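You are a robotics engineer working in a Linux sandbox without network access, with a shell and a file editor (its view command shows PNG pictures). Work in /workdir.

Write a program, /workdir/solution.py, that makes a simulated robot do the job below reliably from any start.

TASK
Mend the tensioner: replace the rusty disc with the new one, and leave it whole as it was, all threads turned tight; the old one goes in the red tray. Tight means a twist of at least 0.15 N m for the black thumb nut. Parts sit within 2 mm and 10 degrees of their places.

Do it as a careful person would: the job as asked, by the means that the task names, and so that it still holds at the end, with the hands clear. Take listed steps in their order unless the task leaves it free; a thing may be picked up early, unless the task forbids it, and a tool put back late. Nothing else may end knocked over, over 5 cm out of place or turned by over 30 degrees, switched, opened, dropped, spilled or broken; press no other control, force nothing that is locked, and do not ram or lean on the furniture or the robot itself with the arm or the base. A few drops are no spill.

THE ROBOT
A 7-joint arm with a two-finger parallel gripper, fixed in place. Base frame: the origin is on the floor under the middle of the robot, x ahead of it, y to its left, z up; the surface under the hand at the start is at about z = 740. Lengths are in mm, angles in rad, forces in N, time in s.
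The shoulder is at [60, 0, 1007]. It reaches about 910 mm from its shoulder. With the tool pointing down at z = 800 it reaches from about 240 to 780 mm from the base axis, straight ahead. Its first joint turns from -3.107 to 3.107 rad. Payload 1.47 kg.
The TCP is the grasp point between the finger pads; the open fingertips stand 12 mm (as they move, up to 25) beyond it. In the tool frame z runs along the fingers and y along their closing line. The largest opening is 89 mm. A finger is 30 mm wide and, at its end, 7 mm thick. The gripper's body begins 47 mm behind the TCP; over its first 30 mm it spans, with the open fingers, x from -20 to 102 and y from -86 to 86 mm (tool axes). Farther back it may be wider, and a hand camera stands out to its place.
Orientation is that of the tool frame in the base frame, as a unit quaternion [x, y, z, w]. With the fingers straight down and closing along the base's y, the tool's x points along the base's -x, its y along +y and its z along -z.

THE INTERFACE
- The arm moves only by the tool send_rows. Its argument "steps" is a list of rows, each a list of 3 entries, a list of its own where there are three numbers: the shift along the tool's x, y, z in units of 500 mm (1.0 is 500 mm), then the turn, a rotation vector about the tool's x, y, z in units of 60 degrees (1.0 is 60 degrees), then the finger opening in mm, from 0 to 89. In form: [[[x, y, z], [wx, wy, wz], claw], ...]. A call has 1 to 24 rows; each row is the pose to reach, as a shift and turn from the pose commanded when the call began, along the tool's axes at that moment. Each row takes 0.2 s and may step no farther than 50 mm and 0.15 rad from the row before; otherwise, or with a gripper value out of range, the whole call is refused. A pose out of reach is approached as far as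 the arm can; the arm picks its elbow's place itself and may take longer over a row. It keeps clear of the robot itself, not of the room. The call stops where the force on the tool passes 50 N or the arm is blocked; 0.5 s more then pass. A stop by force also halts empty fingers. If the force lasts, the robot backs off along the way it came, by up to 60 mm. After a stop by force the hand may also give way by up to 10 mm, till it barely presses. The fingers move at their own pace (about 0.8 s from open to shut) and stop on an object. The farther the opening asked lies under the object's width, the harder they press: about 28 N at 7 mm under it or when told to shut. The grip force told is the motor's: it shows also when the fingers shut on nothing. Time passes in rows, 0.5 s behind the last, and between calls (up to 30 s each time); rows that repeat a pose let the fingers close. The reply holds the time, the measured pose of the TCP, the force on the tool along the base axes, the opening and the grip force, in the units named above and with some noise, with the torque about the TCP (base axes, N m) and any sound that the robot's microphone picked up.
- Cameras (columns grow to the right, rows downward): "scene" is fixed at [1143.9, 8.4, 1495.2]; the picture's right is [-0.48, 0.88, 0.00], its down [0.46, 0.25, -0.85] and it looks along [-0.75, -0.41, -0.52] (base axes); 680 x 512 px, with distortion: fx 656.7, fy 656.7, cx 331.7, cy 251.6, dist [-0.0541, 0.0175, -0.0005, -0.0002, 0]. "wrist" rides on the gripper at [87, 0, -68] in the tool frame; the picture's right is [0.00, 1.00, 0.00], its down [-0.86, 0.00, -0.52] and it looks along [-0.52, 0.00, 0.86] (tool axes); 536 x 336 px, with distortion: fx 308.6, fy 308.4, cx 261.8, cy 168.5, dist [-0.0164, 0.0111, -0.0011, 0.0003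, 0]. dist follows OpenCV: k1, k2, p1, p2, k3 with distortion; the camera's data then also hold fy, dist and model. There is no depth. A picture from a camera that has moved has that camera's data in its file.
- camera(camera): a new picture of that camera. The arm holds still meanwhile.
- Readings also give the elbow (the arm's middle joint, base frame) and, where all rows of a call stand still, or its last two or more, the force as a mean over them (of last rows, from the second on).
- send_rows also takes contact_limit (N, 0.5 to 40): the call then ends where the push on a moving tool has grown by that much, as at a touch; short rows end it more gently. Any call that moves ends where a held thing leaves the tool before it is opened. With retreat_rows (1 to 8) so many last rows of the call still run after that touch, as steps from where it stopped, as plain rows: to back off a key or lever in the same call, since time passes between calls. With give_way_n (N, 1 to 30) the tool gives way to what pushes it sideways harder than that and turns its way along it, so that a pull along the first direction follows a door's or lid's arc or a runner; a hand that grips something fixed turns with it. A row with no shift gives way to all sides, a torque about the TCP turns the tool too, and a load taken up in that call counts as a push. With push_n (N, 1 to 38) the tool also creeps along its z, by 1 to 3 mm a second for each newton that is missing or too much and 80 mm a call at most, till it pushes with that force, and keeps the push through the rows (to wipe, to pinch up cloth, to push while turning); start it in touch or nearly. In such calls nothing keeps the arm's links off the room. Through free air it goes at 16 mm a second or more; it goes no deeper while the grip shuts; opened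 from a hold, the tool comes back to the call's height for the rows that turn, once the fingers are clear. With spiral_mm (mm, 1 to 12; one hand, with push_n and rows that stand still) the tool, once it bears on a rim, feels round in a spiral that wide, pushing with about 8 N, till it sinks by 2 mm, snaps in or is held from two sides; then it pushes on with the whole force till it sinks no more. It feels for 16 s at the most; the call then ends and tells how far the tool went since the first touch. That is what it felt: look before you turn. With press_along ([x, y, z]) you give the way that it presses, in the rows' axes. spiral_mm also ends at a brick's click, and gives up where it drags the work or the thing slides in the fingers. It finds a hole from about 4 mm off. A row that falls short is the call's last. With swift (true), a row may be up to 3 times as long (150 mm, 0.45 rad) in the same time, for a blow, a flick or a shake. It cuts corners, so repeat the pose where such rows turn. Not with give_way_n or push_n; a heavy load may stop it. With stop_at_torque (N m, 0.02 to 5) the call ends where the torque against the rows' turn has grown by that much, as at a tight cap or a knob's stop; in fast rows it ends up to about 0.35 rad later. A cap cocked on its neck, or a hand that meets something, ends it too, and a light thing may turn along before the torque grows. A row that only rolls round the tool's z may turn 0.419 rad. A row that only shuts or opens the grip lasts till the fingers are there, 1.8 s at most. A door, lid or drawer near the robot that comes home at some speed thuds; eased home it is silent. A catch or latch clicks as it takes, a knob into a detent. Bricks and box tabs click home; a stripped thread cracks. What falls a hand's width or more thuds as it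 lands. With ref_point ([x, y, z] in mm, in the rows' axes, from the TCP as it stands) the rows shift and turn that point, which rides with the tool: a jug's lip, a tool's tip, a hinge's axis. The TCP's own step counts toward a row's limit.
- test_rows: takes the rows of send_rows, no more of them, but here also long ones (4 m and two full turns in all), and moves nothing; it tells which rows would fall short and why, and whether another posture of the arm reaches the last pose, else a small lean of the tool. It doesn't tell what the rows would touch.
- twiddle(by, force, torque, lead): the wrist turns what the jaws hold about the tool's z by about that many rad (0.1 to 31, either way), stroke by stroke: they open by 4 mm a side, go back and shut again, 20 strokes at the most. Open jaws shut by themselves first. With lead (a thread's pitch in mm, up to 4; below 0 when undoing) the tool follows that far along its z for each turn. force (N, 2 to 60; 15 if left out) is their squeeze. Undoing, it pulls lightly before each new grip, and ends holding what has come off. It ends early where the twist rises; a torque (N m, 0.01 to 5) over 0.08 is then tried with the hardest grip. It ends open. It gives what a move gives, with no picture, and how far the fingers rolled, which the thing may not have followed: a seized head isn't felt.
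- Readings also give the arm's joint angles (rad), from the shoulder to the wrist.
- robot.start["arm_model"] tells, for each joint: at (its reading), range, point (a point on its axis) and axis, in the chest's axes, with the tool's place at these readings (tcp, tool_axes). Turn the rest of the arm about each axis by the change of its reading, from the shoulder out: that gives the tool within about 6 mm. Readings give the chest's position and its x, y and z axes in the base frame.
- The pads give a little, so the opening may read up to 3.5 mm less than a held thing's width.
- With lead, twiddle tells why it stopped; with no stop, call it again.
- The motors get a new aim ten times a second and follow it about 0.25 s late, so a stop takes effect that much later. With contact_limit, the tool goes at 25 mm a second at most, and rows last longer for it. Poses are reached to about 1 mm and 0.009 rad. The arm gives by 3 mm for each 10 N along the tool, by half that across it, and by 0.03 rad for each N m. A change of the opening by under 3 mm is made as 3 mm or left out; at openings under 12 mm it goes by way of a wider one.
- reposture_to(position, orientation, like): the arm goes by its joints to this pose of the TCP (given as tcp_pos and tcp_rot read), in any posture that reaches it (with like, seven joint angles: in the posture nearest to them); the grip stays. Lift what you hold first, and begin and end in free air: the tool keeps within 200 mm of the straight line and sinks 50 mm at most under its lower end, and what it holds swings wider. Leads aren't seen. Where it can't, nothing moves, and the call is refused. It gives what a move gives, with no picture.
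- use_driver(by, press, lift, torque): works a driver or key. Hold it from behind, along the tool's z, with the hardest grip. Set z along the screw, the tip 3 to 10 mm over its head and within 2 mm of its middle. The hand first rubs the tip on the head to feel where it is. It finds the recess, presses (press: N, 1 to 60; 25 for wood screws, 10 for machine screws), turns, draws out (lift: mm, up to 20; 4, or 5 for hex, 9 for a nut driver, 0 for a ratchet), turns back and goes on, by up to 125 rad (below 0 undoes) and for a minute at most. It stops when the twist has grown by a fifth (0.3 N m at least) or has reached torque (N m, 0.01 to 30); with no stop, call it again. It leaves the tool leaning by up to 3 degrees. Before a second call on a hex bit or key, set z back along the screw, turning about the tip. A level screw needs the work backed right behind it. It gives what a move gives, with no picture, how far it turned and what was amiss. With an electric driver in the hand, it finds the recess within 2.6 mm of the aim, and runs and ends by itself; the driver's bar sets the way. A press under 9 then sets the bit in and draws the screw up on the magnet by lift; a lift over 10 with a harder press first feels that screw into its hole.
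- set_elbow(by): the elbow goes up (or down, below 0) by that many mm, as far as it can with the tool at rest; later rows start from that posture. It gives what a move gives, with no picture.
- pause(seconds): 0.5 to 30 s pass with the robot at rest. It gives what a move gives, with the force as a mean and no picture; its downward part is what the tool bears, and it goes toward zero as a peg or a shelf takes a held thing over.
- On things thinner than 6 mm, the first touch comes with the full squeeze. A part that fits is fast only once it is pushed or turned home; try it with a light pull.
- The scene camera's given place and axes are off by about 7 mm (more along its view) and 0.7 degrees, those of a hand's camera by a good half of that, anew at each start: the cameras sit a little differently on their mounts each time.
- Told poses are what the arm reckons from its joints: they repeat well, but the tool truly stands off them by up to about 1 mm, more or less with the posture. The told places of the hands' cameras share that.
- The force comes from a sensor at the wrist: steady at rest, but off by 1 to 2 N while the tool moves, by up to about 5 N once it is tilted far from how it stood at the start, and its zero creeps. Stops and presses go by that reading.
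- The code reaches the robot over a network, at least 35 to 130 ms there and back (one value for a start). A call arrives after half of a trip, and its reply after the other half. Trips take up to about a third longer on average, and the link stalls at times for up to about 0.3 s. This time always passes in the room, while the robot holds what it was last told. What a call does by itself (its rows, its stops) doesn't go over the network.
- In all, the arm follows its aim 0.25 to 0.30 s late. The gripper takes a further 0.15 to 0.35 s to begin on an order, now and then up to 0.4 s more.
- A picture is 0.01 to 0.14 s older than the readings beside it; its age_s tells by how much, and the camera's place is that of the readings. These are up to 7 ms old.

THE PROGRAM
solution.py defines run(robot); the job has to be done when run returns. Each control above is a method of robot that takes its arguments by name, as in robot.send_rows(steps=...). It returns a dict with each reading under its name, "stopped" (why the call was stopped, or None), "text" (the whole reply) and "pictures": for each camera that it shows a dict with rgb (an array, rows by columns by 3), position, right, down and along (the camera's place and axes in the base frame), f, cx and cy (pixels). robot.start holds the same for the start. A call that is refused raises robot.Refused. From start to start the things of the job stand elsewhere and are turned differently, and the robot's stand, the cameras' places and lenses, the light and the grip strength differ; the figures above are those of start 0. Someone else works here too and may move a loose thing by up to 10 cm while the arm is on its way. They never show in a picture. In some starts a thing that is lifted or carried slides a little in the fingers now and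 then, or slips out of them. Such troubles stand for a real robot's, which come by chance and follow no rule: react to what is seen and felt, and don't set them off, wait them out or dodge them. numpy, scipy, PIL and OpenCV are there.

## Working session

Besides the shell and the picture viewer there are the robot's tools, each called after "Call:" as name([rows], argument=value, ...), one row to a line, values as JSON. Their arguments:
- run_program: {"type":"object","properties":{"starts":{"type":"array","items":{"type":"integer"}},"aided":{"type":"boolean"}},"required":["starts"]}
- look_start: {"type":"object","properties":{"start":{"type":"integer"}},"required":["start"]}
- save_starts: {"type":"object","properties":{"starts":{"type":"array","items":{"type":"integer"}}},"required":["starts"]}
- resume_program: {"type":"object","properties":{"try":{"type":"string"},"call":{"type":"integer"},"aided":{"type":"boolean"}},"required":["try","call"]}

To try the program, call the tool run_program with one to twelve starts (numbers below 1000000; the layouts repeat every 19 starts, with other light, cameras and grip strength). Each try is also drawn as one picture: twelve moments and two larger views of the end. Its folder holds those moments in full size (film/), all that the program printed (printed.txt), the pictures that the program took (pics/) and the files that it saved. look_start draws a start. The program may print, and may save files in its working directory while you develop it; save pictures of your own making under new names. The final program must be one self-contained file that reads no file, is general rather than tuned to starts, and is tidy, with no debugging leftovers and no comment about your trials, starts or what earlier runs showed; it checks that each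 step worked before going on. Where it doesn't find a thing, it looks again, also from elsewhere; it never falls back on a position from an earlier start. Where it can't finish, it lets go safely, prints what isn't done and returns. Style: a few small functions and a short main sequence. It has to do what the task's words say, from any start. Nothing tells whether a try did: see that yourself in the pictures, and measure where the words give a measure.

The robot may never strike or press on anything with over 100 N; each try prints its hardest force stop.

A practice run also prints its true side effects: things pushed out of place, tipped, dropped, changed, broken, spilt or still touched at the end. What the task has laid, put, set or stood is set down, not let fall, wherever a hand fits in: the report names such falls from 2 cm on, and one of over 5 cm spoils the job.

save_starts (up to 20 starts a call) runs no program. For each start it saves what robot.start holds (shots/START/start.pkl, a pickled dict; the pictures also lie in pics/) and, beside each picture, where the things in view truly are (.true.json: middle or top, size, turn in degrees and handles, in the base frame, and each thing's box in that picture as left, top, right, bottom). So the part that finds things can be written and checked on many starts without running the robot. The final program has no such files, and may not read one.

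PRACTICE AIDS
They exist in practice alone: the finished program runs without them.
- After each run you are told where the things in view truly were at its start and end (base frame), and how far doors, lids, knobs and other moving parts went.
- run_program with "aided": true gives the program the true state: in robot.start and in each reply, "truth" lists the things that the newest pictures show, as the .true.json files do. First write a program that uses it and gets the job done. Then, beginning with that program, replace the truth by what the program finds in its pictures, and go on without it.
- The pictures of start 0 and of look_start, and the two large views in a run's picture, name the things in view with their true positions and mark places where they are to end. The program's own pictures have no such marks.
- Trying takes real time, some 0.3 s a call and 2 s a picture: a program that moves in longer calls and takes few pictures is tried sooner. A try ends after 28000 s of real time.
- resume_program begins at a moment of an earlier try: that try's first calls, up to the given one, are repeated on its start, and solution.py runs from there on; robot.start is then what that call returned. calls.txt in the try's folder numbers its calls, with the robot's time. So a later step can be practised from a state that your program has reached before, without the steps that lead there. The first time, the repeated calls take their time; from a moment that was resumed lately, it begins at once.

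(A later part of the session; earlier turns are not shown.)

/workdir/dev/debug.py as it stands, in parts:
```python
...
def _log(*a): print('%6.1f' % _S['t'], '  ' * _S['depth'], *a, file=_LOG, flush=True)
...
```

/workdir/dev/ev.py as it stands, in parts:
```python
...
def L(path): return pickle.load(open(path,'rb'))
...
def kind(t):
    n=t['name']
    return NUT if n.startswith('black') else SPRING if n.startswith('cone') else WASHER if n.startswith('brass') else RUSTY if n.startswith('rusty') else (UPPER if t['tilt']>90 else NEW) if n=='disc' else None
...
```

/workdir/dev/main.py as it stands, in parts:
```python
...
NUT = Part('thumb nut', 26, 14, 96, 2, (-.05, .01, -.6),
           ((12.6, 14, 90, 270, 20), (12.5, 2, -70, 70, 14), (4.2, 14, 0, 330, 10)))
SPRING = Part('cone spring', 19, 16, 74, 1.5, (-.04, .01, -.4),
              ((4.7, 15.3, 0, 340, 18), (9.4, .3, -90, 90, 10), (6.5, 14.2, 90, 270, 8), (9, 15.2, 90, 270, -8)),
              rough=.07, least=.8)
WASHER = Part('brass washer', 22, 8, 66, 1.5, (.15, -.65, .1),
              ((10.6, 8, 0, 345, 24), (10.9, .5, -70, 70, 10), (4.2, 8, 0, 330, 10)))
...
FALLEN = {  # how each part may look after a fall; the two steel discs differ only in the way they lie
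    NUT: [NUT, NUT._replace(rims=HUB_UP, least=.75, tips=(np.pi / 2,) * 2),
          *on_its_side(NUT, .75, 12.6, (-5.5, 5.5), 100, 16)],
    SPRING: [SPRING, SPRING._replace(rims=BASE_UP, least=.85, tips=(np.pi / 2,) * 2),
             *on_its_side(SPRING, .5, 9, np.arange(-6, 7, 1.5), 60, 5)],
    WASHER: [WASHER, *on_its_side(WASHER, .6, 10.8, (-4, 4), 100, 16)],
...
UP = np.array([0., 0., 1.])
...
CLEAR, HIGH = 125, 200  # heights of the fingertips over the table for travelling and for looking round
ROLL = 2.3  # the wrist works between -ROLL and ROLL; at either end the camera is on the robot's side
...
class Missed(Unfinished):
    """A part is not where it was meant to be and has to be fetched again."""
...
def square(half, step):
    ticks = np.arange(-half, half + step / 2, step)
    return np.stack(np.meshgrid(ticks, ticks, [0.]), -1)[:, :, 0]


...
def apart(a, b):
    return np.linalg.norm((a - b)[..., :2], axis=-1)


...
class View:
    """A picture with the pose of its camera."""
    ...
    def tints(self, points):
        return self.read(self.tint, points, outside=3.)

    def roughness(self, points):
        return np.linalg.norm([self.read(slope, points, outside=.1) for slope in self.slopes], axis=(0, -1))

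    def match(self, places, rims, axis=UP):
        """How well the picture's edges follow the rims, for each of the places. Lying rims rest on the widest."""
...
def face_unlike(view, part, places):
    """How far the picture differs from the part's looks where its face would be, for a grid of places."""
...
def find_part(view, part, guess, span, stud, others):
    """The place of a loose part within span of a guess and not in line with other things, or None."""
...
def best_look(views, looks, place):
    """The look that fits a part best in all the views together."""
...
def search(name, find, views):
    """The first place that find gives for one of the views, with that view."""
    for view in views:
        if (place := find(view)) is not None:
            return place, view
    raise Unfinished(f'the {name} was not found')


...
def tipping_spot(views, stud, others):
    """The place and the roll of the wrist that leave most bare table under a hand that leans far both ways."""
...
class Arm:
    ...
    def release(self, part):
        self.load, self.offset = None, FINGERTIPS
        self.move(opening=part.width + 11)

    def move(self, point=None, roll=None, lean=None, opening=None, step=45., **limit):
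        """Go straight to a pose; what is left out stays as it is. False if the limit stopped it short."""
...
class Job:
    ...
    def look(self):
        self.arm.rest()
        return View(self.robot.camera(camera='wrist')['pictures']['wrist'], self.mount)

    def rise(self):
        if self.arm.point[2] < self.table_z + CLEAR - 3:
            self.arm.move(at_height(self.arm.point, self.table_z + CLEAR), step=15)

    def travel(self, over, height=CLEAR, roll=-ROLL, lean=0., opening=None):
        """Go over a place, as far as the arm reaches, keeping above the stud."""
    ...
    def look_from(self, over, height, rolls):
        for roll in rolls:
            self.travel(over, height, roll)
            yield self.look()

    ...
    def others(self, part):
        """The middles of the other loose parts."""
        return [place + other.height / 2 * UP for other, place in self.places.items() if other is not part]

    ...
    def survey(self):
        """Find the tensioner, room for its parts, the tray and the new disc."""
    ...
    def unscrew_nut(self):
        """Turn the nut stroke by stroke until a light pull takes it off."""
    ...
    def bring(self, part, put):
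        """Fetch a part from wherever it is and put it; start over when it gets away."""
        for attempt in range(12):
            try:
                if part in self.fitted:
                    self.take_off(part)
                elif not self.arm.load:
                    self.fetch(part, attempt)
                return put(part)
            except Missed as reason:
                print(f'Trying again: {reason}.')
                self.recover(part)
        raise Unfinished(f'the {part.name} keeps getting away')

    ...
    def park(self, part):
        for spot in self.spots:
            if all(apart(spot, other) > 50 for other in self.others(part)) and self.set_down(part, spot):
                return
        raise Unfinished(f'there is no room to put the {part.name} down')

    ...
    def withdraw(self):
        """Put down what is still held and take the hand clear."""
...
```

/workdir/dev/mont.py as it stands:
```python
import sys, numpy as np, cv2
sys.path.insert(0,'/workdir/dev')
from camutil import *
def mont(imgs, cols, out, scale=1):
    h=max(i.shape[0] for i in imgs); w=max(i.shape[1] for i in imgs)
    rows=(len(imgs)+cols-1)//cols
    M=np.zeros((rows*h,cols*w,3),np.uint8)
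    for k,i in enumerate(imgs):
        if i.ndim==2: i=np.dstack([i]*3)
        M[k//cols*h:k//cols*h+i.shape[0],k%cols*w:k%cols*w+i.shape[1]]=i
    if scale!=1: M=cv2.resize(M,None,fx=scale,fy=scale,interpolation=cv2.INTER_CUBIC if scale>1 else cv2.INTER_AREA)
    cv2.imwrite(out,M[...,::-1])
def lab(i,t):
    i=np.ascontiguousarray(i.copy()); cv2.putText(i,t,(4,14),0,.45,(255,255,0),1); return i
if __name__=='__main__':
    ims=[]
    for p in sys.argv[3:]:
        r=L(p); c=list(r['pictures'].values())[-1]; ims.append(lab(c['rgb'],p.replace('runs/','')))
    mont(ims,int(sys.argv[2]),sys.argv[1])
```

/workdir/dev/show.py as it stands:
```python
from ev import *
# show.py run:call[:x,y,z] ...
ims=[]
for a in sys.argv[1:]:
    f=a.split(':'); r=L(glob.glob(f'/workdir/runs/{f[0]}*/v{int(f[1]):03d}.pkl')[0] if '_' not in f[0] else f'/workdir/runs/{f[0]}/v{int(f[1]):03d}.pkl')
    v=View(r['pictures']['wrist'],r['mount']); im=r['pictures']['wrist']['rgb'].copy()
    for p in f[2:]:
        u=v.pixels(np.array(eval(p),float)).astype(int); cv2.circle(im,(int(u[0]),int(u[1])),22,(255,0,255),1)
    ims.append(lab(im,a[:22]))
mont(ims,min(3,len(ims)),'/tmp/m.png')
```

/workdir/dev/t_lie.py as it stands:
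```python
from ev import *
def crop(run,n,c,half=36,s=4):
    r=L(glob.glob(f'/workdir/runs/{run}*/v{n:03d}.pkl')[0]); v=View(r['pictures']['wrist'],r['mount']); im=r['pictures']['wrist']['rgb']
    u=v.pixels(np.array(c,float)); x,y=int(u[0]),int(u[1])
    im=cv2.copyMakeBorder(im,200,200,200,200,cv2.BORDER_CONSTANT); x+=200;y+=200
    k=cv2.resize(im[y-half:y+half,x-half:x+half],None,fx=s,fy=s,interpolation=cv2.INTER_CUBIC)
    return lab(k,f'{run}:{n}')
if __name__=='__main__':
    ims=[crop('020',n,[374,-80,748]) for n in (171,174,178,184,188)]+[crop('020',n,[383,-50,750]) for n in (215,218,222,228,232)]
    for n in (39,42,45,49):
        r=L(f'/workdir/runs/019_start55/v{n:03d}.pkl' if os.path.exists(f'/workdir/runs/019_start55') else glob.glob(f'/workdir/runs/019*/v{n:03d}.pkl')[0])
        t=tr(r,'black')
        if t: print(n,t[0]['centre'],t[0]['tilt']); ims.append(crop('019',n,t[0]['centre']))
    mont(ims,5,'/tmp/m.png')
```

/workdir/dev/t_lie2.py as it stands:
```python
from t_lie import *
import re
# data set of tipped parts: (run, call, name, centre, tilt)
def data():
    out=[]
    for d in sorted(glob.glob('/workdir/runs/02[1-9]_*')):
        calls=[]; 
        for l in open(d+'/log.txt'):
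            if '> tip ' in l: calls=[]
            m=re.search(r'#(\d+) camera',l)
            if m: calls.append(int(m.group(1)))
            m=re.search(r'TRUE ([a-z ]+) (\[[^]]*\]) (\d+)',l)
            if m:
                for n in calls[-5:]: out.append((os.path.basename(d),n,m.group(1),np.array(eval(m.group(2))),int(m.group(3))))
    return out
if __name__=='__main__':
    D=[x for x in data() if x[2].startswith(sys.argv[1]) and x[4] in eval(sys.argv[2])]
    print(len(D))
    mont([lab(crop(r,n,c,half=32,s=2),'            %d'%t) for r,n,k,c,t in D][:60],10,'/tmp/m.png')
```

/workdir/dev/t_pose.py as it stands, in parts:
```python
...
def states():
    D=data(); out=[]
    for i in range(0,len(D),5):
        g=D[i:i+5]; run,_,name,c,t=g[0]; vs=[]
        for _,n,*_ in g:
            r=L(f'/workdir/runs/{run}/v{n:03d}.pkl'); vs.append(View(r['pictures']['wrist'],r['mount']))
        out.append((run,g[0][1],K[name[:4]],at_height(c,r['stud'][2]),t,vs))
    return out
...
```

```bash
cd /workdir; cat > dev/x_drop2.py <<'E'

# ---- practice harness: let go of the spring and the washer with a tilted hand, then only fetch and park them ----
def _drop(job, part, rng):
    arm = job.arm
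    views = list(job.look_from(job.stud, HIGH, (-ROLL, ROLL)))
    spot, roll = tipping_spot(views, job.stud, job.others(part))
    job.travel(spot, CLEAR, roll)
    arm.move(lean=rng.uniform(.9, 1.19))
    arm.move(spot + rng.uniform(50, 75) * UP)
    _log('DROP', part.name)
    load, arm.load = arm.load, None
    arm.move(opening=50); arm.move(spot + CLEAR * UP); arm.move(lean=0.)
    arm.load = load
    raise Missed('dropped')
def _run(robot):
    rng = np.random.default_rng(int(robot.start['pictures']['scene']['rgb'].sum()) % 100000)
    job = Job(robot); job.survey(); job.unscrew_nut(); job.bring(NUT, job.park)
    for part in (SPRING, WASHER):
        for k in range(3):
            todo = [1]
            def put(part):
                if todo: todo.pop(); _drop(job, part, rng)
                job.park(part)
            try: job.bring(part, put); job.look(); print('OK', part.name)
            except Unfinished as e:
                print('FAILED', part.name, e); job.places.pop(part, None); job.arm.release(part); job.rise(); break
    job.withdraw(); job.look()
E
cat dev/main.py dev/debug.py dev/x_drop2.py > solution.py; sed -i "s/print(f'Trying again: {reason}.')/pass/" solution.py
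```

```text
(no output)
```

Call:
run_program(starts=[0,2,5,9,11,13], aided=true)

```text
start 0: the program ran to its end; ended at 1350 s after 819 calls; force stops 0; side effects: none; picture: runs/035_start0/film.png
truly, at the start (base frame, mm): green service block middle [277.0, -511.0, 791.0], turned 143.0 degrees; disc middle [422.0, -419.0, 760.0], turned 8.0 degrees; disc middle [277.0, -511.0, 804.0], turned 143.0 degrees; brass pressure washer middle [277.0, -511.0, 810.0], turned 143.0 degrees; cone spring middle [277.0, -511.0, 822.0], turned 143.0 degrees; black thumb nut middle [277.0, -511.0, 837.0], turned 143.0 degrees; rusty disc middle [277.0, -511.0, 800.0], turned 143.0 degrees; red tray top [94.0, -430.0, 744.0], turned 146.0 degrees; peg board middle [486.0, -440.0, 752.0], turned -172.0 degrees
truly, at the end (base frame, mm): green service block middle [277.0, -511.0, 791.0], turned 143.0 degrees; disc middle [422.0, -419.0, 760.0], turned 8.0 degrees; disc middle [277.0, -511.0, 804.0], turned 143.0 degrees; brass pressure washer middle [303.0, -386.0, 744.0], turned -25.0 degrees; cone spring middle [469.0, -180.0, 748.0], turned 137.0 degrees; black thumb nut middle [240.0, -386.0, 747.0], turned -1.0 degrees; rusty disc middle [277.0, -511.0, 800.0], turned 143.0 degrees; red tray top [94.0, -430.0, 744.0], turned 146.0 degrees; red tray middle [94.0, -430.0, 751.0], turned 146.0 degrees; peg board middle [486.0, -440.0, 752.0], turned -172.0 degrees; tensioner leaflet middle [280.0, -778.0, 873.0], turned 164.0 degrees
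OK cone spring
FAILED cone spring the cone spring keeps getting away
OK brass washer
OK brass washer
OK brass washer

start 2: the program ran to its end; ended at 905 s after 430 calls; force stops 0; side effects: tension washer on the floor; picture: runs/035_start2/film.png
truly, at the start (base frame, mm): green service block middle [476.0, 396.0, 791.0], turned -139.0 degrees; disc middle [551.0, 517.0, 760.0], turned 102.0 degrees; disc middle [476.0, 396.0, 804.0], turned -139.0 degrees; brass pressure washer middle [476.0, 396.0, 810.0], turned -139.0 degrees; cone spring middle [476.0, 396.0, 822.0], turned -139.0 degrees; black thumb nut middle [476.0, 396.0, 837.0], turned -139.0 degrees; rusty disc middle [476.0, 396.0, 800.0], turned -139.0 degrees; red tray top [541.0, 176.0, 744.0], turned -53.0 degrees
truly, at the end (base frame, mm): green service block middle [476.0, 396.0, 791.0], turned -139.0 degrees; disc middle [551.0, 517.0, 760.0], turned 102.0 degrees; disc middle [476.0, 396.0, 804.0], turned -139.0 degrees; cone spring middle [425.0, 269.0, 748.0], turned 21.0 degrees; black thumb nut middle [377.0, 310.0, 747.0], turned 75.0 degrees; rusty disc middle [476.0, 396.0, 800.0], turned -139.0 degrees; red tray top [541.0, 176.0, 744.0], turned -53.0 degrees; red tray middle [541.0, 176.0, 751.0], turned -53.0 degrees; peg board middle [568.0, 583.0, 752.0], turned -78.0 degrees
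OK cone spring
OK cone spring
OK cone spring
FAILED brass washer the brass washer was not found

start 5: the program ran to its end; ended at 837 s after 546 calls; force stops 0; side effects: none; picture: runs/035_start5/film.png
truly, at the start (base frame, mm): green service block middle [502.0, 175.0, 791.0], turned -66.0 degrees; disc middle [472.0, 316.0, 760.0], turned 89.0 degrees; disc middle [502.0, 175.0, 804.0], turned -66.0 degrees; brass pressure washer middle [502.0, 175.0, 810.0], turned -66.0 degrees; cone spring middle [502.0, 175.0, 822.0], turned -66.0 degrees; black thumb nut middle [502.0, 175.0, 837.0], turned -66.0 degrees; rusty disc middle [502.0, 175.0, 800.0], turned -66.0 degrees; red tray top [524.0, -9.0, 744.0], turned -98.0 degrees; peg board middle [503.0, 375.0, 752.0], turned -91.0 degrees; red tray middle [524.0, -9.0, 751.0], turned -98.0 degrees; tensioner leaflet middle [775.0, 228.0, 873.0], turned -108.0 degrees
truly, at the end (base frame, mm): 
OK cone spring
OK cone spring
OK cone spring
OK brass washer
OK brass washer
OK brass washer

start 9: the program ran to its end; ended at 1046 s after 698 calls; force stops 0; side effects: tension spring on the floor; picture: runs/035_start9/film.png
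truly, at the start (base frame, mm): green service block middle [514.0, 371.0, 791.0], turned -89.0 degrees; disc middle [614.0, 476.0, 760.0], turned 95.0 degrees; disc middle [514.0, 371.0, 804.0], turned -89.0 degrees; brass pressure washer middle [514.0, 371.0, 810.0], turned -89.0 degrees; cone spring middle [514.0, 371.0, 822.0], turned -89.0 degrees; black thumb nut middle [514.0, 371.0, 837.0], turned -89.0 degrees; rusty disc middle [514.0, 371.0, 800.0], turned -89.0 degrees; red tray top [614.0, 124.0, 744.0], turned -66.0 degrees; red tray middle [614.0, 124.0, 751.0], turned -66.0 degrees
truly, at the end (base frame, mm): green service block middle [514.0, 371.0, 791.0], turned -89.0 degrees; disc middle [614.0, 476.0, 760.0], turned 95.0 degrees; disc middle [515.0, 371.0, 804.0], turned -89.0 degrees; brass pressure washer middle [463.0, 250.0, 744.0], turned -6.0 degrees; black thumb nut middle [414.0, 289.0, 747.0], turned 121.0 degrees; rusty disc middle [515.0, 371.0, 800.0], turned -89.0 degrees; red tray top [614.0, 124.0, 744.0], turned -66.0 degrees; red tray middle [614.0, 124.0, 751.0], turned -66.0 degrees; peg board middle [638.0, 539.0, 752.0], turned -85.0 degrees
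FAILED cone spring the cone spring keeps getting away
OK brass washer
OK brass washer
OK brass washer

start 11: the program ran to its end; ended at 833 s after 623 calls; force stops 0; side effects: tension spring on the floor; picture: runs/035_start11/film.png
truly, at the start (base frame, mm): green service block middle [475.0, 316.0, 791.0], turned -123.0 degrees; disc middle [485.0, 441.0, 760.0], turned 87.0 degrees; disc middle [475.0, 316.0, 804.0], turned -123.0 degrees; brass pressure washer middle [475.0, 316.0, 810.0], turned -123.0 degrees; cone spring middle [475.0, 316.0, 822.0], turned -123.0 degrees; black thumb nut middle [475.0, 316.0, 837.0], turned -123.0 degrees; rusty disc middle [475.0, 316.0, 800.0], turned -123.0 degrees; red tray top [503.0, 62.0, 744.0], turned -99.0 degrees; red tray middle [503.0, 62.0, 751.0], turned -99.0 degrees; tensioner leaflet middle [770.0, 292.0, 873.0], turned -86.0 degrees; peg board middle [519.0, 499.0, 752.0], turned -93.0 degrees
truly, at the end (base frame, mm): green service block middle [475.0, 316.0, 791.0], turned -123.0 degrees; disc middle [485.0, 441.0, 760.0], turned 87.0 degrees; disc middle [475.0, 316.0, 804.0], turned -123.0 degrees; brass pressure washer middle [347.0, 291.0, 744.0], turned 150.0 degrees; black thumb nut middle [374.0, 235.0, 747.0], turned 90.0 degrees; rusty disc middle [475.0, 316.0, 800.0], turned -123.0 degrees; red tray top [503.0, 62.0, 744.0], turned -99.0 degrees; red tray middle [503.0, 62.0, 751.0], turned -99.0 degrees; peg board middle [519.0, 499.0, 752.0], turned -93.0 degrees; tensioner leaflet middle [785.0, 299.0, 873.0], turned -89.0 degrees
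FAILED cone spring the cone spring keeps getting away
OK brass washer
OK brass washer
OK brass washer

start 13: the program ran to its end; ended at 1366 s after 896 calls; force stops 0; side effects: none; picture: runs/035_start13/film.png
truly, at the start (base frame, mm): green service block middle [651.0, 191.0, 791.0], turned -64.0 degrees; disc middle [626.0, 324.0, 760.0], turned 100.0 degrees; disc middle [651.0, 191.0, 804.0], turned -64.0 degrees; brass pressure washer middle [651.0, 191.0, 810.0], turned -64.0 degrees; cone spring middle [651.0, 191.0, 822.0], turned -64.0 degrees; black thumb nut middle [651.0, 191.0, 837.0], turned -64.0 degrees; rusty disc middle [651.0, 191.0, 800.0], turned -64.0 degrees; red tray top [581.0, 10.0, 744.0], turned -112.0 degrees; yellow t-shirt middle [722.0, -294.0, 748.0], its own corners (two of the hem, then the upper outer ends) [[788.0, -173.0, 742.0], [781.0, -175.0, 756.0], [859.0, -275.0, 749.0], [868.0, -285.0, 750.0]], the middle of its top edge [626.0, -197.0, 763.0], 32% lying open; red tray middle [581.0, 10.0, 751.0], turned -112.0 degrees
truly, at the end (base frame, mm): 
OK cone spring
OK cone spring
OK cone spring
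OK brass washer
OK brass washer
OK brass washer
```

```bash
cd /workdir; cat > dev/s2.sh <<'E'
#!/bin/bash
for f in "$@"; do echo "== $f"; grep -E "DROP|held thing|> tip |! fetch|< best_look|> pick_up|camera .*\('(cone|brass)" runs/$f/log.txt | sed -E "s/ +/ /g; s/p \[.*stopped.*/slip/; s/cpu.*//; s/#[0-9]+ camera.*(\('(cone|brass)[^)]*\)).*/\1/; s/cone spring/S/g; s/brass washer/W/g; s/fetch Missed the//; s/\.0//g" | grep -v "< best_look" | cut -c1-${W:-70} | awk '{printf "%s |", $0} /DROP|!/{print ""}'; done
E
chmod +x dev/s2.sh; dev/s2.sh 035_start0 | head -24;  dev/s2.sh 035_start9 | head -16; dev/s2.sh 035_start11 | head -16
```

```text
== 035_start0
 7.5 ('cone ', [277, -511, 822], 0) | 161.7 ('cone ', [277, -511, 948], 1) | 172 ('cone ', [276, -511, 949], 1) | 178.9 DROP S |
 189.8 ('cone ', [443, -211, 748], 0) | 235.2 > pick_up S S 1 | 263.4 ('cone ', [303, -385, 748], 0) | 278.2 > pick_up S S 0 | 297.1 ('cone ', [277, -511, 948], 0) | 307.6 ('cone ', [276, -510, 948], 0) | 314.7 DROP S |
 325.7 ('cone ', [469, -180, 748], 0) | 566.6 > pick_up S S 1 | 573.4 !  S is not where it was |
 750.1 > pick_up S S tips 1 axis -0.8 0.6 2 | 756.7 !  S is not where it was |
 805.8 > pick_up S S tips 1 axis 0.3 1 3 | 812.4 !  S is not where it was |
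 832.8 > pick_up S S tips 1 axis 0.3 1 4 | 839.5 !  S is not where it was |
 860 > pick_up S S tips 1 axis 0.3 1 5 | 866.4 !  S is not where it was |
 886.6 > pick_up S S tips 1 axis 0.3 1 6 | 893.4 !  S is not where it was |
 915.6 > pick_up S S tips 1 axis 0.3 1 7 | 922.3 !  S is not where it was |
 943.5 > pick_up S S tips 1 axis 0.3 1 8 | 952 !  fingers do not get down beside the S |
 973.8 > pick_up S S tips 1 axis 0.3 1 9 | 980.5 !  S is not where it was |
1003.6 > pick_up S S tips 1 axis 0.3 1 10 |1010.2 !  S is not where it was |
1030.4 > pick_up S S tips 1 axis 0.3 1 11 |1036.6 !  S is not where it was |
1052.1 #602 send_ 11 contact=12 slip |1067.7 ('brass', [276, -510, 944], 0) |1073 #616 send_ 23 slip |1078.7 ('brass', [344, -585, 744], 0) |1105.6 > pick_up W W 3 |1138 ('brass', [303, -385, 744], 0) |1153.2 > pick_up W W 0 |1172.2 ('brass', [275, -511, 944], 0) |1182.5 ('brass', [276, -511, 944], 0) |1189.8 DROP W |
1200.9 ('brass', [391, -273, 744], 0) |1213.4 > pick_up W W 1 |1256 > pick_up W W 0 |1274.6 ('brass', [276, -511, 943], 0) |1292.2 DROP W |
1303.5 ('brass', [392, -279, 744], 0) |1319.9 > pick_up W W 1 |1346.8 ('brass', [303, -386, 744], 0) |== 035_start9
 3.2 ('cone ', [514, 371, 822], 0) | 142.2 ('cone ', [515, 371, 822], 0) | 152.8 ('cone ', [514, 370, 948], 0) | 163 ('cone ', [515, 369, 949], 0) | 169.3 DROP S |
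 180.6 ('cone ', [-211, 388, 10], 90) | 293.1 > pick_up S S tips 1 axis 1 0 1 | 300.4 !  S is not where it was |
 336.4 > pick_up S S tips 1 axis 1 0 2 | 341.5 !  S is not where it was |
 376 > pick_up S S tips 1 axis 1 0 3 | 380.8 !  S is not where it was |
 414.6 > pick_up S S tips 1 axis 1 0 4 | 421.9 !  S is not where it was |
 457.1 > pick_up S S tips 1 axis 1 0 5 | 464.4 !  S is not where it was |
 503.2 > pick_up S S tips 1 axis 1 0 6 | 510.4 !  S is not where it was |
 547.1 > pick_up S S tips 1 axis 1 0 7 | 554.3 !  S is not where it was |
 588.1 > pick_up S S tips 1 axis 1 0 8 | 592.8 !  S is not where it was |
 628.1 > pick_up S S tips 1 axis 1 0 9 | 632.8 !  S is not where it was |
 666.2 > pick_up S S tips 1 axis 1 0 10 | 673.3 !  S is not where it was |
 715.9 > pick_up S S tips 1 axis 1 0 11 | 723.1 !  S is not where it was |
 742.1 ('brass', [514, 370, 944], 0) | 752.3 ('brass', [515, 368, 945], 0) | 758.7 DROP W |
 769.6 ('brass', [431, 227, 744], 0) | 785.5 > pick_up W W 1 | 811.5 ('brass', [463, 250, 744], 0) | 826 > pick_up W W 0 | 844.3 ('brass', [515, 370, 944], 0) | 854.5 ('brass', [515, 369, 944], 0) | 860.8 DROP W |
 871.7 ('brass', [429, 226, 744], 0) | 887.5 > pick_up W W 1 | 928.4 > pick_up W W 0 | 933.3 ('brass', [420, 218, 744], 0) | 933.3 !  W is not where it was |
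== 035_start11
 2.3 ('cone ', [475, 316, 822], 0) | 151.2 ('cone ', [476, 316, 948], 0) | 161.7 ('cone ', [477, 316, 948], 0) | 168.8 DROP S |
 179.8 ('cone ', [-72, 380, 8], 0) | 261.8 > pick_up S S tips 1 axis 1 0 1 | 271.5 !  fingers do not get down beside the S |
 297 > pick_up S S tips 1 axis 1 0 2 | 303.2 !  S is not where it was |
 327.5 > pick_up S S tips 1 axis 1 0 3 | 334.4 !  S is not where it was |
 359.1 > pick_up S S tips 1 axis 1 0 4 | 365.8 !  S is not where it was |
 390.3 > pick_up S S tips 1 axis 1 0 5 | 396.8 !  S is not where it was |
 417 > pick_up S S tips 1 axis 1 0 6 | 426 !  fingers do not get down beside the S |
 451.1 > pick_up S S tips 1 axis 1 0 7 | 458 !  S is not where it was |
 480.3 > pick_up S S tips 1 axis 1 0 8 | 487.3 !  S is not where it was |
 507.7 > pick_up S S tips 1 axis 1 0.3 9 | 514.5 !  S is not where it was |
 534.9 > pick_up S S tips 1 axis 1 0 10 | 541.5 !  S is not where it was |
 562.4 > pick_up S S tips 1 axis 1 0 11 | 571 !  fingers do not get down beside the S |
 591.3 ('brass', [476, 315, 944], 0) | 601.5 ('brass', [477, 315, 944], 0) | 608.7 DROP W |
 619.6 ('brass', [270, 389, 744], 0) | 635.5 > pick_up W W 1 | 662.7 ('brass', [347, 291, 744], 0) | 677.3 > pick_up W W 0 | 706 ('brass', [478, 315, 944], 0) | 709.3 #522 send_ 11 slip | 715.6 ('brass', [304, 374, 744], 0) | 731.5 > pick_up W W 1 | 757.9 ('brass', [346, 292, 744], 0) | 772.7 > pick_up W W 0 | 788.5 #585 send_ 5 slip | 792.1 ('brass', [349, 295, 744], 0) | 804.2 > pick_up W W 1 |
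```

```bash
cd /workdir; n=$(grep -n "DROP" runs/035_start0/log.txt | sed -n 2p | cut -d: -f1); sed -n "$n,\$p" runs/035_start0/log.txt | grep -E "camera|< find_part \[|> locate|< locate" | sed -E 's/ +/ /g; s/cpu.*//' | head -36 | cut -c1-80 | paste - - ; cd dev; c=$(sed -n "$n,\$p" ../runs/035_start0/log.txt | grep camera | head -6 | grep -o "#[0-9]*" | tr -d '#'); python show.py $(for k in $c; do echo 035_start0:$k:[469,-180,748]; done)
```

```text
 320.7 > locate cone spring [ 400.3 -271. 740.1] ()	 325.7 #204 camera ('cone ', [469.0, -180.0, 748.0], 0)
 342.1 #207 camera	 342.1 < find_part [ 145.8 -486.5 740.1] 
 359.6 #211 camera	 359.6 < find_part [501.1 -6.2 740.1] 
 365.5 #214 camera	 365.5 < find_part [ 466.5 -179.9 740.1] 
 365.5 < find_part [478.8 29.2 740.1] 	 372.2 #218 camera
 390.6 #222 camera	 390.6 < find_part [ 153.7 -471.5 740.1] 
 407.5 #225 camera	 407.5 < find_part [ 204.1 -812.8 740.1] 
 416.1 #229 camera	 416.1 < find_part [ 495.3 -227.1 740.1] 
 416.1 < find_part [ 325.4 -708.1 740.1] 	 424.4 #232 camera
 424.4 < find_part [ 422.7 -830. 740.1] 	 431.0 #236 camera
 431.0 < find_part [ -32.3 -285.9 740.1] 	 442.3 #240 camera
 442.3 < find_part [ 171.2 -767.9 740.1] 	 458.5 #243 camera
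 458.5 < find_part [ 210.7 -685.5 740.1] 	 467.3 #247 camera
 482.5 #250 camera	 482.5 < find_part [ 493.5 -642.1 740.1] 
 495.9 #254 camera	 495.9 < find_part [ 161.6 -464.3 740.1] 
 512.7 #258 camera	 512.7 < find_part [ 213.8 -692.7 740.1] 
 512.7 < find_part [ -58.8 -624.9 740.1] 	 527.5 #261 camera
 527.5 < find_part [ 280.7 -645.8 740.1] 	 539.9 #265 camera
```

View /tmp/m.png

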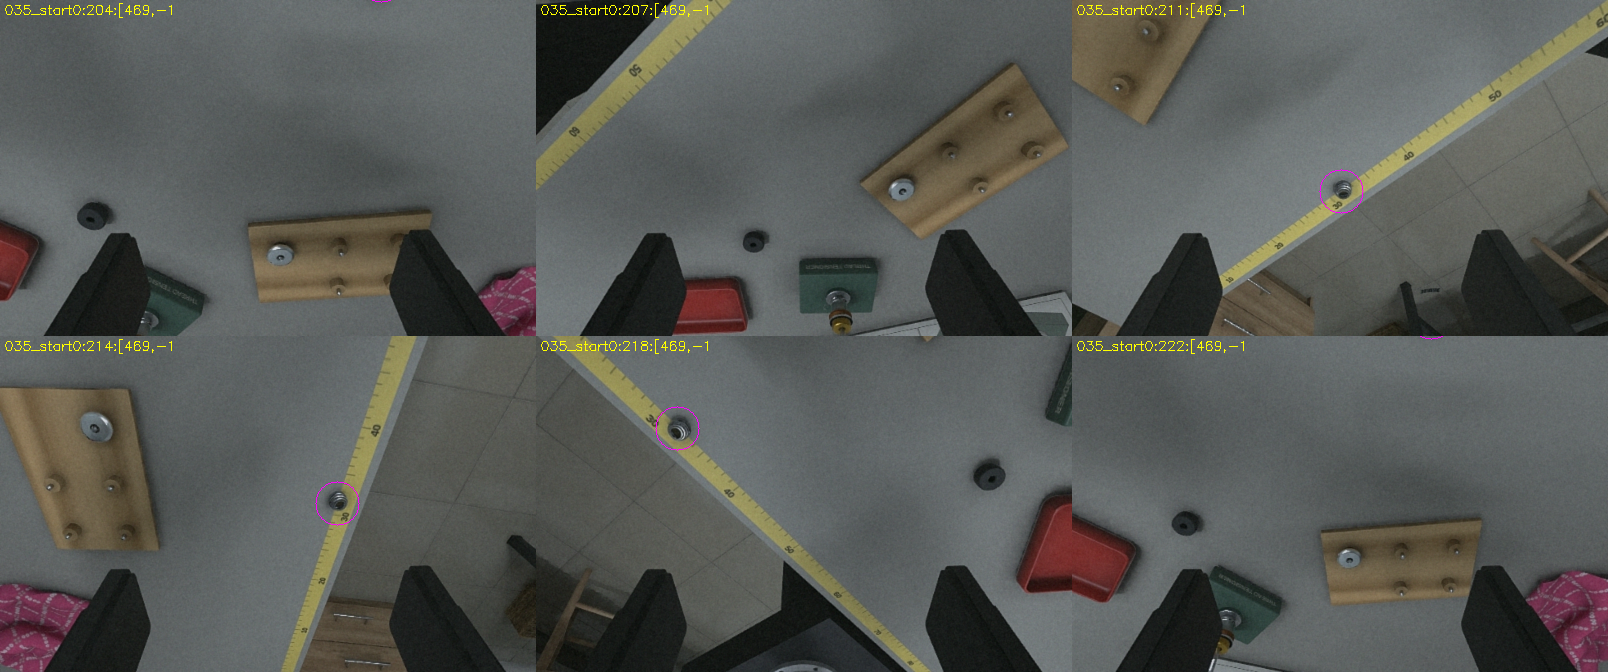

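```bash
cd /workdir; for s in 2 5 13; do dev/s2.sh 035_start$s | sed -E "s/[0-9.]+ \('(cone |brass)', \[[-0-9]+, [-0-9]+, (9[0-9][0-9]|822)\], [0-9]+\) \|//g; s/ +/ /g; s/[0-9.]+ (>|\(|!|DROP)/\1/g; s/pick_up//g" | cut -c1-260; done
```

```text
== 035_start2
 DROP S |
 ('cone ', [295, 339, 748], 0) | >  S S 1 | ('cone ', [424, 269, 748], 0) | >  S S 0 | DROP S |
 ('cone ', [314, 346, 748], 0) | >  S S 1 | ('cone ', [425, 269, 748], 0) | >  S S 0 | DROP S |
 ('cone ', [308, 360, 748], 0) | >  S S 1 | DROP W |
 ('brass', [463, 471, 11], 90) | ! fetch Unfinished the W was not found |
== 035_start5
 DROP S |
 ('cone ', [228, 415, 748], 0) | >  S S 1 | ('cone ', [412, 80, 748], 0) | >  S S 0 | DROP S |
 ('cone ', [240, 410, 748], 0) | >  S S 1 | ('cone ', [411, 80, 748], 0) | >  S S 0 | DROP S |
 ('cone ', [261, 403, 748], 0) | >  S S 1 | ('cone ', [412, 79, 748], 0) | DROP W |
 ('brass', [320, 351, 744], 180) | >  W W 1 | ('brass', [373, 197, 744], 180) | >  W W 0 | DROP W |
 ('brass', [352, 325, 744], 180) | >  W W 1 | >  W W 0 | DROP W |
 ('brass', [350, 325, 744], 180) | >  W W 1 |
== 035_start13
 DROP S |
 ('cone ', [452, 212, 750], 90) | >  S S tips 1 axis -0.3 1 1 | > tip S [416.6 77.8 739.9] 1.57 | ! S had to be turned over |
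 ('cone ', [418, 69, 748], 0) | >  S S 2 | ('cone ', [523, 222, 748], 0) | >  S S 0 | DROP S |
 ('cone ', [438, 232, 748], 0) | >  S S tips 1 axis 1 0.3 1 | ! S is not where it was |
 >  S S tips 1 axis 0.8 0.6 2 | ! S is not where it was |
 >  S S tips 1 axis 0.8 0.6 3 | ! S is not where it was |
 >  S S tips 1 axis 0.8 0.6 4 | ! S is not where it was |
 >  S S tips 1 axis 0.8 0.6 5 | ! S is not where it was |
 >  S S tips 1 axis 0.8 0.6 6 | ! S is not where it was |
 >  S S tips 1 axis 0.8 0.6 7 | ! S is not where it was |
 >  S S tips 1 axis 1 0.3 8 | ! S is not where it was |
 >  S S tips 1 axis 1 0.3 9 | ! S is not where it was |
 >  S S tips 1 axis 0.8 0.6 10 | ! S is not where it was |
 >  S S 11 | ('cone ', [522, 222, 748], 0) | >  S S 0 | ('cone ', [482, 278, 748], 0) | ! S is not where it was |
 >  S S 1 | DROP S |
 ('cone ', [445, 206, 748], 0) |>  S S 2 |('cone ', [522, 221, 748], 0) |DROP W |
('brass', [340, 333, 744], 180) |>  W W 1 |('brass', [482, 110, 744], 180) |>  W W 0 |DROP W |
('brass', [379, 284, 744], 180) |>  W W 1 |>  W W 0 |DROP W |
('brass', [367, 304, 744], 180) |>  W W 1 |
```

```bash
cd /workdir; n=$(grep -n "DROP" runs/035_start13/log.txt | sed -n 2p | cut -d: -f1); sed -n "$n,\$p" runs/035_start13/log.txt | grep -E "camera|< find_part \[|> locate|< locate|best_look " | sed -E 's/ +/ /g; s/cpu.*//; s/\(cone spring,.*\) \[/[/' | head -28 | cut -c1-80 | paste - - ; cd dev; c=$(sed -n "$n,\$p" ../runs/035_start13/log.txt | grep camera | head -6 | grep -o "#[0-9]*" | tr -d '#'); python show.py $(for k in $c; do echo 035_start13:$k:[438,232,748]; done)
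```

```text
 416.4 > locate cone spring [473.6 134.7 739.9] ()	 421.6 #266 camera ('cone ', [438.0, 232.0, 748.0], 0)
 421.6 < find_part [538.6 166.1 739.9] 	 421.6 < find_part [618. 71.5 739.9] 
 432.3 #269 camera	 432.3 < find_part [540.8 166.3 739.9] 
 432.3 < locate . 	 437.5 #273 camera
 441.3 #277 camera	 445.0 #281 camera
 445.0 > best_look (.,.,.) [540.8 166.3 739.9]	 445.0 < best_look cone spring tips 1 axis 1.0 0.3 
 451.9 #286 camera	 454.7 > locate cone spring [540.8 166.3 739.9] ()
 459.1 #292 camera	 459.1 < find_part [618.8 76.7 739.9] 
 459.1 < find_part [795.6 165.4 739.9] 	 466.2 #295 camera
 466.2 < find_part [541.8 164.3 739.9] 	 466.2 < locate . 
 471.3 #299 camera	 475.0 #303 camera
 478.8 #307 camera	 478.8 > best_look (.,.,.) [541.8 164.3 739.9]
 478.8 < best_look cone spring tips 1 axis 0.8 0.6 	 486.2 #312 camera
 489.1 > locate cone spring [541.8 164.3 739.9] ()	 493.4 #318 camera
```

View /tmp/m.png

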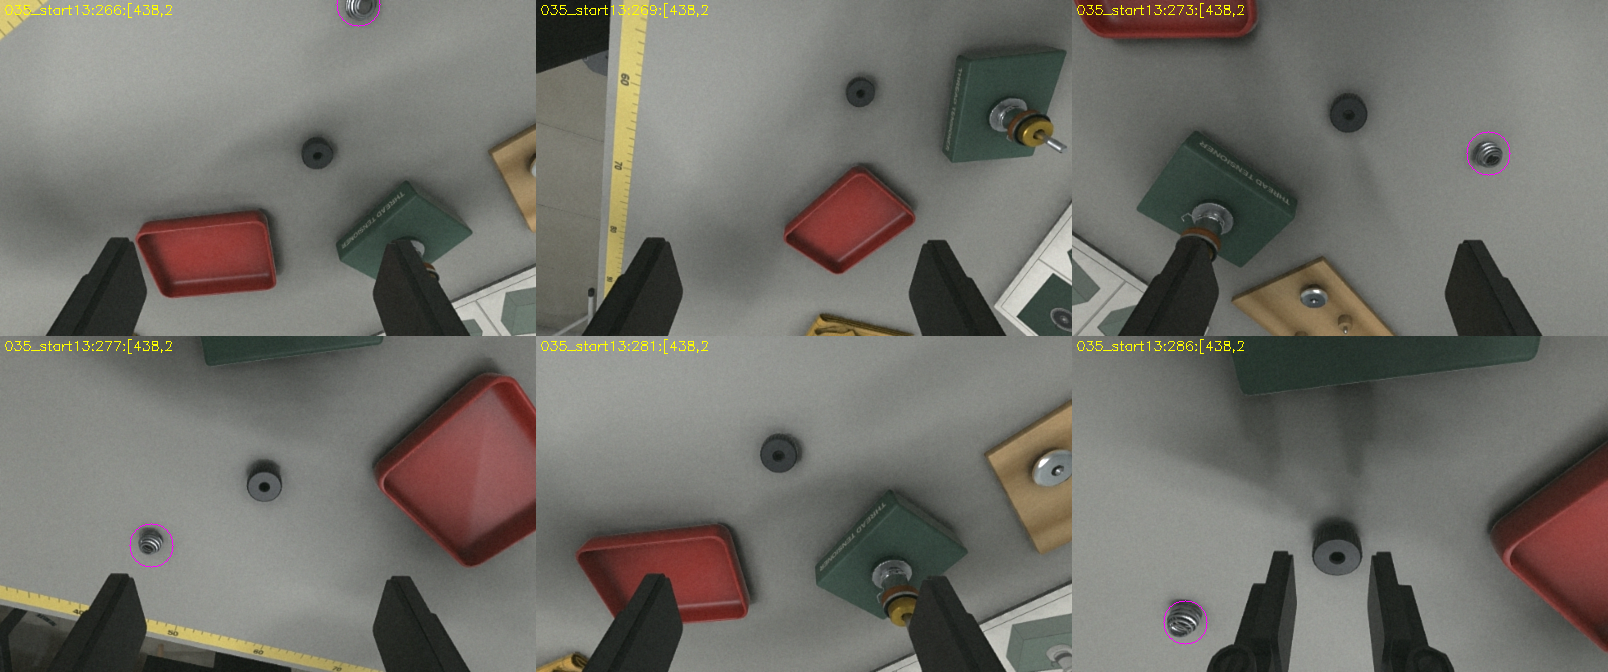

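```bash
cd /workdir/dev; cat > t_bl.py <<'E'
from ev import *
import re
names={p.name:p for p in FALLEN}
def cases():
    for d in sorted(sum([glob.glob(f'/workdir/runs/0{k}_*') for k in (23,24,25,26,35)],[])):
        cams=[]; part=None; tru={}
        for l in open(d+'/log.txt'):
            if m:=re.search(r'#(\d+) camera',l): cams.append(int(m[1]))
            if m:=re.search(r'> fetch (\w+ \w+)',l): part=names[m[1]]
            if m:=re.search(r'> best_look.*\[([-\d. ]+)\]$',l.strip()):
                place=np.array(m[1].split(),float); rs=[L(f'{d}/v{c:03d}.pkl') for c in cams[-3:]]
                ts=[t for r in rs for t in r.get('truth',[]) if 'centre' in t and kind(t) and apart(np.array(t['centre']),place)<12]
                lab_='?' if not rs[0].get('truth') else 'none' if not ts else 'true' if kind(ts[0]).name[-4:]==part.name[-4:] else 'other'
                yield d[-11:],cams[-1],part,place,[View(r['pictures']['wrist'],r['mount']) for r in rs],lab_,(ts[0]['tilt'] if ts else -1)
def score(views,look,place):
    places = place + square(7, .5).reshape(-1, 3)
    s=[view.match(places, look.rims, look.axis) - np.maximum(face_unlike(view, look, places[None]), .8) for view in views]
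    return np.mean(s,0).max()+.8-look.least
if __name__=='__main__':
    out={}
    for d,c,part,place,views,lab_,tilt in cases():
        s=[score(views,k,place) for k in FALLEN[part]]; k=FALLEN[part][int(np.argmax(s))]
        out.setdefault((part.name,lab_,'tips' if k.tips else 'up', round(tilt/90)),[]).append(round(float(max(s)),2))
    for k in sorted(out): print(k,sorted(out[k]))
E
python t_bl.py
```

```text
('brass washer', '?', 'up', 0) [0.63, 0.73]
('brass washer', 'true', 'up', 0) [0.43, 0.47, 0.53, 0.53, 0.54, 0.54, 0.55, 0.56, 0.57, 0.58, 0.59, 0.59, 0.6, 0.6, 0.6, 0.6, 0.62, 0.62, 0.64, 0.65, 0.66, 0.67, 0.67, 0.68, 0.68, 0.69, 0.69]
('brass washer', 'true', 'up', 2) [0.5, 0.55, 0.56, 0.57, 0.61, 0.61, 0.73, 0.74]
('cone spring', 'none', 'tips', 0) [-20.09, -20.09, -20.08, -20.08, -20.08, -0.37, -0.3, -0.29, -0.27, -0.16, -0.15, -0.11, -0.1, -0.1, -0.08, -0.04, -0.03, -0.01, 0.0, 0.02, 0.03, 0.03, 0.03, 0.04, 0.04, 0.04, 0.04, 0.04, 0.05, 0.05, 0.05, 0.05, 0.06, 0.06, 0.07, 0.08, 0.08, 0.08, 0.08, 0.09, 0.09, 0.1]
('cone spring', 'true', 'tips', 1) [0.18]
('cone spring', 'true', 'up', 0) [0.31, 0.32, 0.33, 0.34, 0.35, 0.36, 0.37, 0.37, 0.38, 0.39, 0.39, 0.39, 0.4, 0.4, 0.4, 0.41, 0.42, 0.42, 0.42, 0.42, 0.43, 0.43, 0.45, 0.45, 0.46, 0.47, 0.48, 0.48, 0.48, 0.49, 0.5, 0.5, 0.51]
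('new disc', '?', 'tips', 0) [0.73, 0.74]
('new disc', '?', 'up', 0) [0.59]
('new disc', 'true', 'tips', 2) [0.71]
('new disc', 'true', 'up', 0) [0.31, 0.39, 0.45, 0.51, 0.53, 0.54, 0.54, 0.55, 0.55, 0.56, 0.56, 0.56, 0.57, 0.58, 0.58, 0.59, 0.61, 0.68]
('rusty disc', '?', 'up', 0) [0.93]
('rusty disc', 'true', 'up', 0) [0.94, 0.99, 1.01, 1.02]
('thumb nut', 'true', 'tips', 2) [0.87, 0.88, 0.91, 0.91, 0.92, 0.93, 0.96]
('thumb nut', 'true', 'up', 0) [0.64, 0.68, 0.68, 0.69, 0.71, 0.72, 0.72, 0.73, 0.74, 0.76, 0.76, 0.78, 0.82, 0.82]
('upper disc', 'true', 'tips', 0) [0.72, 0.73]
('upper disc', 'true', 'up', 2) [0.66, 0.7, 0.75, 0.78, 0.78, 0.8, 0.8, 0.81, 0.82, 0.83, 0.83, 0.84, 0.84, 0.85, 0.9, 0.93]
```

```bash
cd /workdir/dev; cat t_pose3.py | head -40; cat > t_bl2.py <<'E'
from t_bl import *
def feats(views,look,place):
    places = place + square(7, .5).reshape(-1, 3)
    s=[view.match(places, look.rims, look.axis) - np.maximum(face_unlike(view, look, places[None]), .8) for view in views]
    p=places[np.mean(s,0).argmax()]
    g=(p+9*UP+square(6,1))
    return [round(float(x),2) for v in views for x in (np.median(v.roughness(g)),)]+[round(float(np.median(v.tints(g)[...,2])),1) for v in views]
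n=0
for d,c,part,place,views,lab_,tilt in cases():
    if part is not SPRING: continue
    s=[score(views,k,place) for k in FALLEN[part]]; k=FALLEN[part][int(np.argmax(s))]
    n+=1
    if max(s)>-1 and (n%3==0 or tilt==90): print(d,c,lab_,tilt,round(max(s),2),feats(views,k,place))
E
python t_bl2.py
```

```text
from t_pose import *
import time
for run,n,part,place,t,vs in sorted(states(),key=lambda s:(s[2].name,s[4])):
    if run=='021_start3' and n==235 or part is RUSTY or (part is WASHER and t==180): continue
    stud=L(f'/workdir/runs/{run}/v{n:03d}.pkl')['stud']
    oth=[]
    for l in open(f'/workdir/runs/{run}/log.txt'):
        if 'TIPSPOT' in l: oth=[np.array(eval(x))+5*UP for x in re.findall(r'array\((\[[^]]*\])\)',l)]
    b=best_look([vs[i] for i in (1,2,4)],FALLEN[part],place)
    print(run[4:],n,part.name[:6],'%3d'%t,'-> %2d'%FALLEN[part].index(b),end=' | ')
    for i in (0,3):
        p=find_part(vs[i],b,place,25,stud,[]); print('None' if p is None else np.round(p-place,0),end=' ')
    print('|',end=' '); t0=time.time()
    for i in (1,2,4):
      for g,sp in ((place+[30,20,0],110),(at_height(vs[i].origin,place[2]),340)):
        for k,l in enumerate(FALLEN[part]):
            p=find_part(vs[i],l,g,sp,stud,oth)
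            if p is not None: break
        print('-' if p is None else '%d:%.0f'%(k,np.linalg.norm(p-place)),end=' ' if sp==110 else ', ')
    print('%.0fs'%(time.time()-t0))
/025_start1 162 true 0 0.4 [0.11, 0.14, 0.15, -0.5, -0.4, -0.5]
025_start12 370 true 0 0.31 [0.08, 0.17, 0.16, -0.4, -0.4, -0.4]
/025_start2 127 true 0 0.4 [0.12, 0.22, 0.15, -0.6, -0.3, -0.5]
/025_start5 369 true 0 0.43 [0.14, 0.19, 0.13, -0.5, -0.4, -0.5]
/035_start0 142 true 0 0.48 [0.14, 0.2, 0.11, -0.5, -0.5, -0.5]
/035_start0 359 none -1 0.1 [0.06, 0.1, 0.07, -0.2, -0.5, -0.3]
/035_start0 439 none -1 -0.1 [0.04, 0.03, 0.08, -0.1, -0.0, 0.2]
/035_start0 511 none -1 -0.1 [0.05, 0.03, 0.08, -0.1, -0.0, 0.1]
/035_start0 585 none -1 -0.27 [0.05, 0.03, 0.09, -0.1, -0.0, 0.2]
035_start11 213 none -1 0.09 [0.08, 0.05, 0.09, -0.3, -0.2, 0.0]
035_start11 291 none -1 0.08 [0.08, 0.05, 0.1, -0.3, -0.1, 0.0]
035_start13 142 true 90 0.18 [0.16, 0.16, 0.14, -0.4, -0.4, -0.4]
035_start13 281 none -1 0.04 [0.04, 0.1, 0.05, -0.7, -0.8, -0.6]
035_start13 359 none -1 0.03 [0.05, 0.13, 0.09, -0.7, -0.7, -0.6]
035_start13 440 none -1 0.05 [0.05, 0.14, 0.08, -0.7, -0.7, -0.6]
035_start13 518 none -1 0.02 [0.05, 0.13, 0.07, -0.7, -0.7, -0.6]
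035_start13 610 true 0 0.5 [0.14, 0.21, 0.13, -0.5, -0.2, -0.4]
/035_start2 175 true 0 0.45 [0.12, 0.22, 0.13, -0.5, -0.4, -0.5]
/035_start2 308 true 0 0.35 [0.14, 0.15, 0.13, -0.5, -0.5, -0.5]
/035_start5 227 true 0 0.42 [0.1, 0.19, 0.12, -0.4, -0.5, -0.5]
/035_start9 165 none -1 0.05 [0.03, 0.11, 0.02, -0.2, -0.5, -0.1]
/035_start9 248 none -1 0.08 [0.06, 0.12, 0.02, -0.3, -0.7, -0.1]
/035_start9 335 none -1 0.0 [0.04, 0.12, 0.02, -0.2, -0.6, -0.1]
/035_start9 418 none -1 0.04 [0.03, 0.12, 0.02, -0.2, -0.6, -0.1]
```

```bash
cd /workdir/dev; cat > t_bl3.py <<'E'
from t_bl import *
import t_pose
C=[(d,c,place,views,lab_) for d,c,part,place,views,lab_,tilt in cases() if part is SPRING and (lab_=='none' or tilt==90)]
for run,n,part,place,t,vs in t_pose.states():
    if part is SPRING and 45<t<135: C.append((run,n,place,[vs[i] for i in (1,2,4)],'true'))
for rough in (.07,.09,.11,.13):
    o={'true':[],'none':[]}; f={'true':[],'none':[]}
    for d,c,place,views,lab_ in C:
        looks=[k._replace(rough=rough) for k in FALLEN[SPRING][2:]]
        s=[score(views,k,place) for k in looks]; k=looks[int(np.argmax(s))]
        if max(s)<-5: continue
        o[lab_].append(round(float(max(s)),2))
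        far=place+[500,500,0]
        f[lab_].append(sum(any(find_part(v,k,place,6,far,[]) is not None for k in looks) for v in views))
    print(rough,'true',o['true'],f['true'],'false max',max(o['none']),np.bincount(f['none']))
E
python t_bl3.py
```

```text
Traceback (most recent call last):
  File "/workdir/dev/t_bl3.py", line 4, in <module>
    for run,n,part,place,t,vs in t_pose.states():
                                 ~~~~~~~~~~~~~^^
  File "/workdir/dev/t_pose.py", line 5, in states
    D=data(); out=[]
  File "/workdir/dev/t_lie2.py", line 8, in data
    for l in open(d+'/log.txt'):
             ~~~~^^^^^^^^^^^^^^
FileNotFoundError: [Errno 2] No such file or directory: '/workdir/runs/027_start100/log.txt'
```

```bash
cd /workdir/dev; sed -n 1,12p t_lie2.py; sed -i 's#runs/02\[\?[^*]*\*#runs/02[01]_*#' t_lie2.py; sed -n 6,7p t_lie2.py; python t_bl3.py
```

```text
from t_lie import *
import re
# data set of tipped parts: (run, call, name, centre, tilt)
def data():
    out=[]
    for d in sorted(glob.glob('/workdir/runs/02[1-9]_*')):
        calls=[]; 
        for l in open(d+'/log.txt'):
            if '> tip ' in l: calls=[]
            m=re.search(r'#(\d+) camera',l)
            if m: calls.append(int(m.group(1)))
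            m=re.search(r'TRUE ([a-z ]+) (\[[^]]*\]) (\d+)',l)
    for d in sorted(glob.glob('/workdir/runs/02[01]_*')):
        calls=[]; 
0.07 true [0.18, 0.36] [3, 3] false max 0.1 [ 9  6 20  2]
0.09 true [0.18, 0.36] [3, 3] false max 0.05 [ 9 16 11  1]
0.11 true [0.18, 0.36] [3, 3] false max 0.05 [15 12  9  1]
0.13 true [0.18, 0.36] [3, 3] false max 0.05 [22  8  7]
```

```bash
cd /workdir/dev; sed -i 's#runs/02\[01\]_#runs/02[12]_#' t_lie2.py; cat > t_bl4.py <<'E'
from t_bl import *
import t_pose
for run,n,part,place,t,vs in sorted(t_pose.states(),key=lambda s:(s[2].name,s[4])):
    views=[vs[i] for i in (1,2,4)]
    s=[score(views,k._replace(rough=k.rough*9/7),place) for k in FALLEN[part]]
    print(part.name[:5],t,int(np.argmax(s)),round(float(max(s)),2),end=' | ')
E
python t_bl4.py
```

```text
brass 90 7 0.2 | brass 90 3 0.44 | brass 90 10 0.38 | brass 90 7 0.28 | brass 180 0 0.93 | brass 180 0 -0.22 | brass 180 0 0.89 | cone  0 0 0.59 | cone  0 0 0.68 | cone  90 4 0.23 | cone  90 2 0.14 | cone  90 8 0.18 | cone  90 6 0.17 | cone  90 6 0.15 | cone  90 7 0.17 | cone  90 6 0.15 | cone  122 4 0.25 | cone  122 3 0.19 | cone  180 1 0.49 | rusty 0 0 1.11 | rusty 180 0 1.04 | rusty 180 0 1.08 | thumb 0 0 0.74 | thumb 0 0 0.56 | thumb 0 0 0.78 | thumb 90 4 0.49 | thumb 90 4 0.54 | thumb 90 11 0.33 | thumb 90 11 0.38 | thumb 90 8 0.18 | thumb 90 8 0.39 | thumb 180 1 0.9 | thumb 180 1 0.92 | thumb 180 1 1.03 | upper 0 1 0.27 | upper 0 1 0.27 | upper 180 1 -0.51 | upper 180 0 0.6 | 
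```

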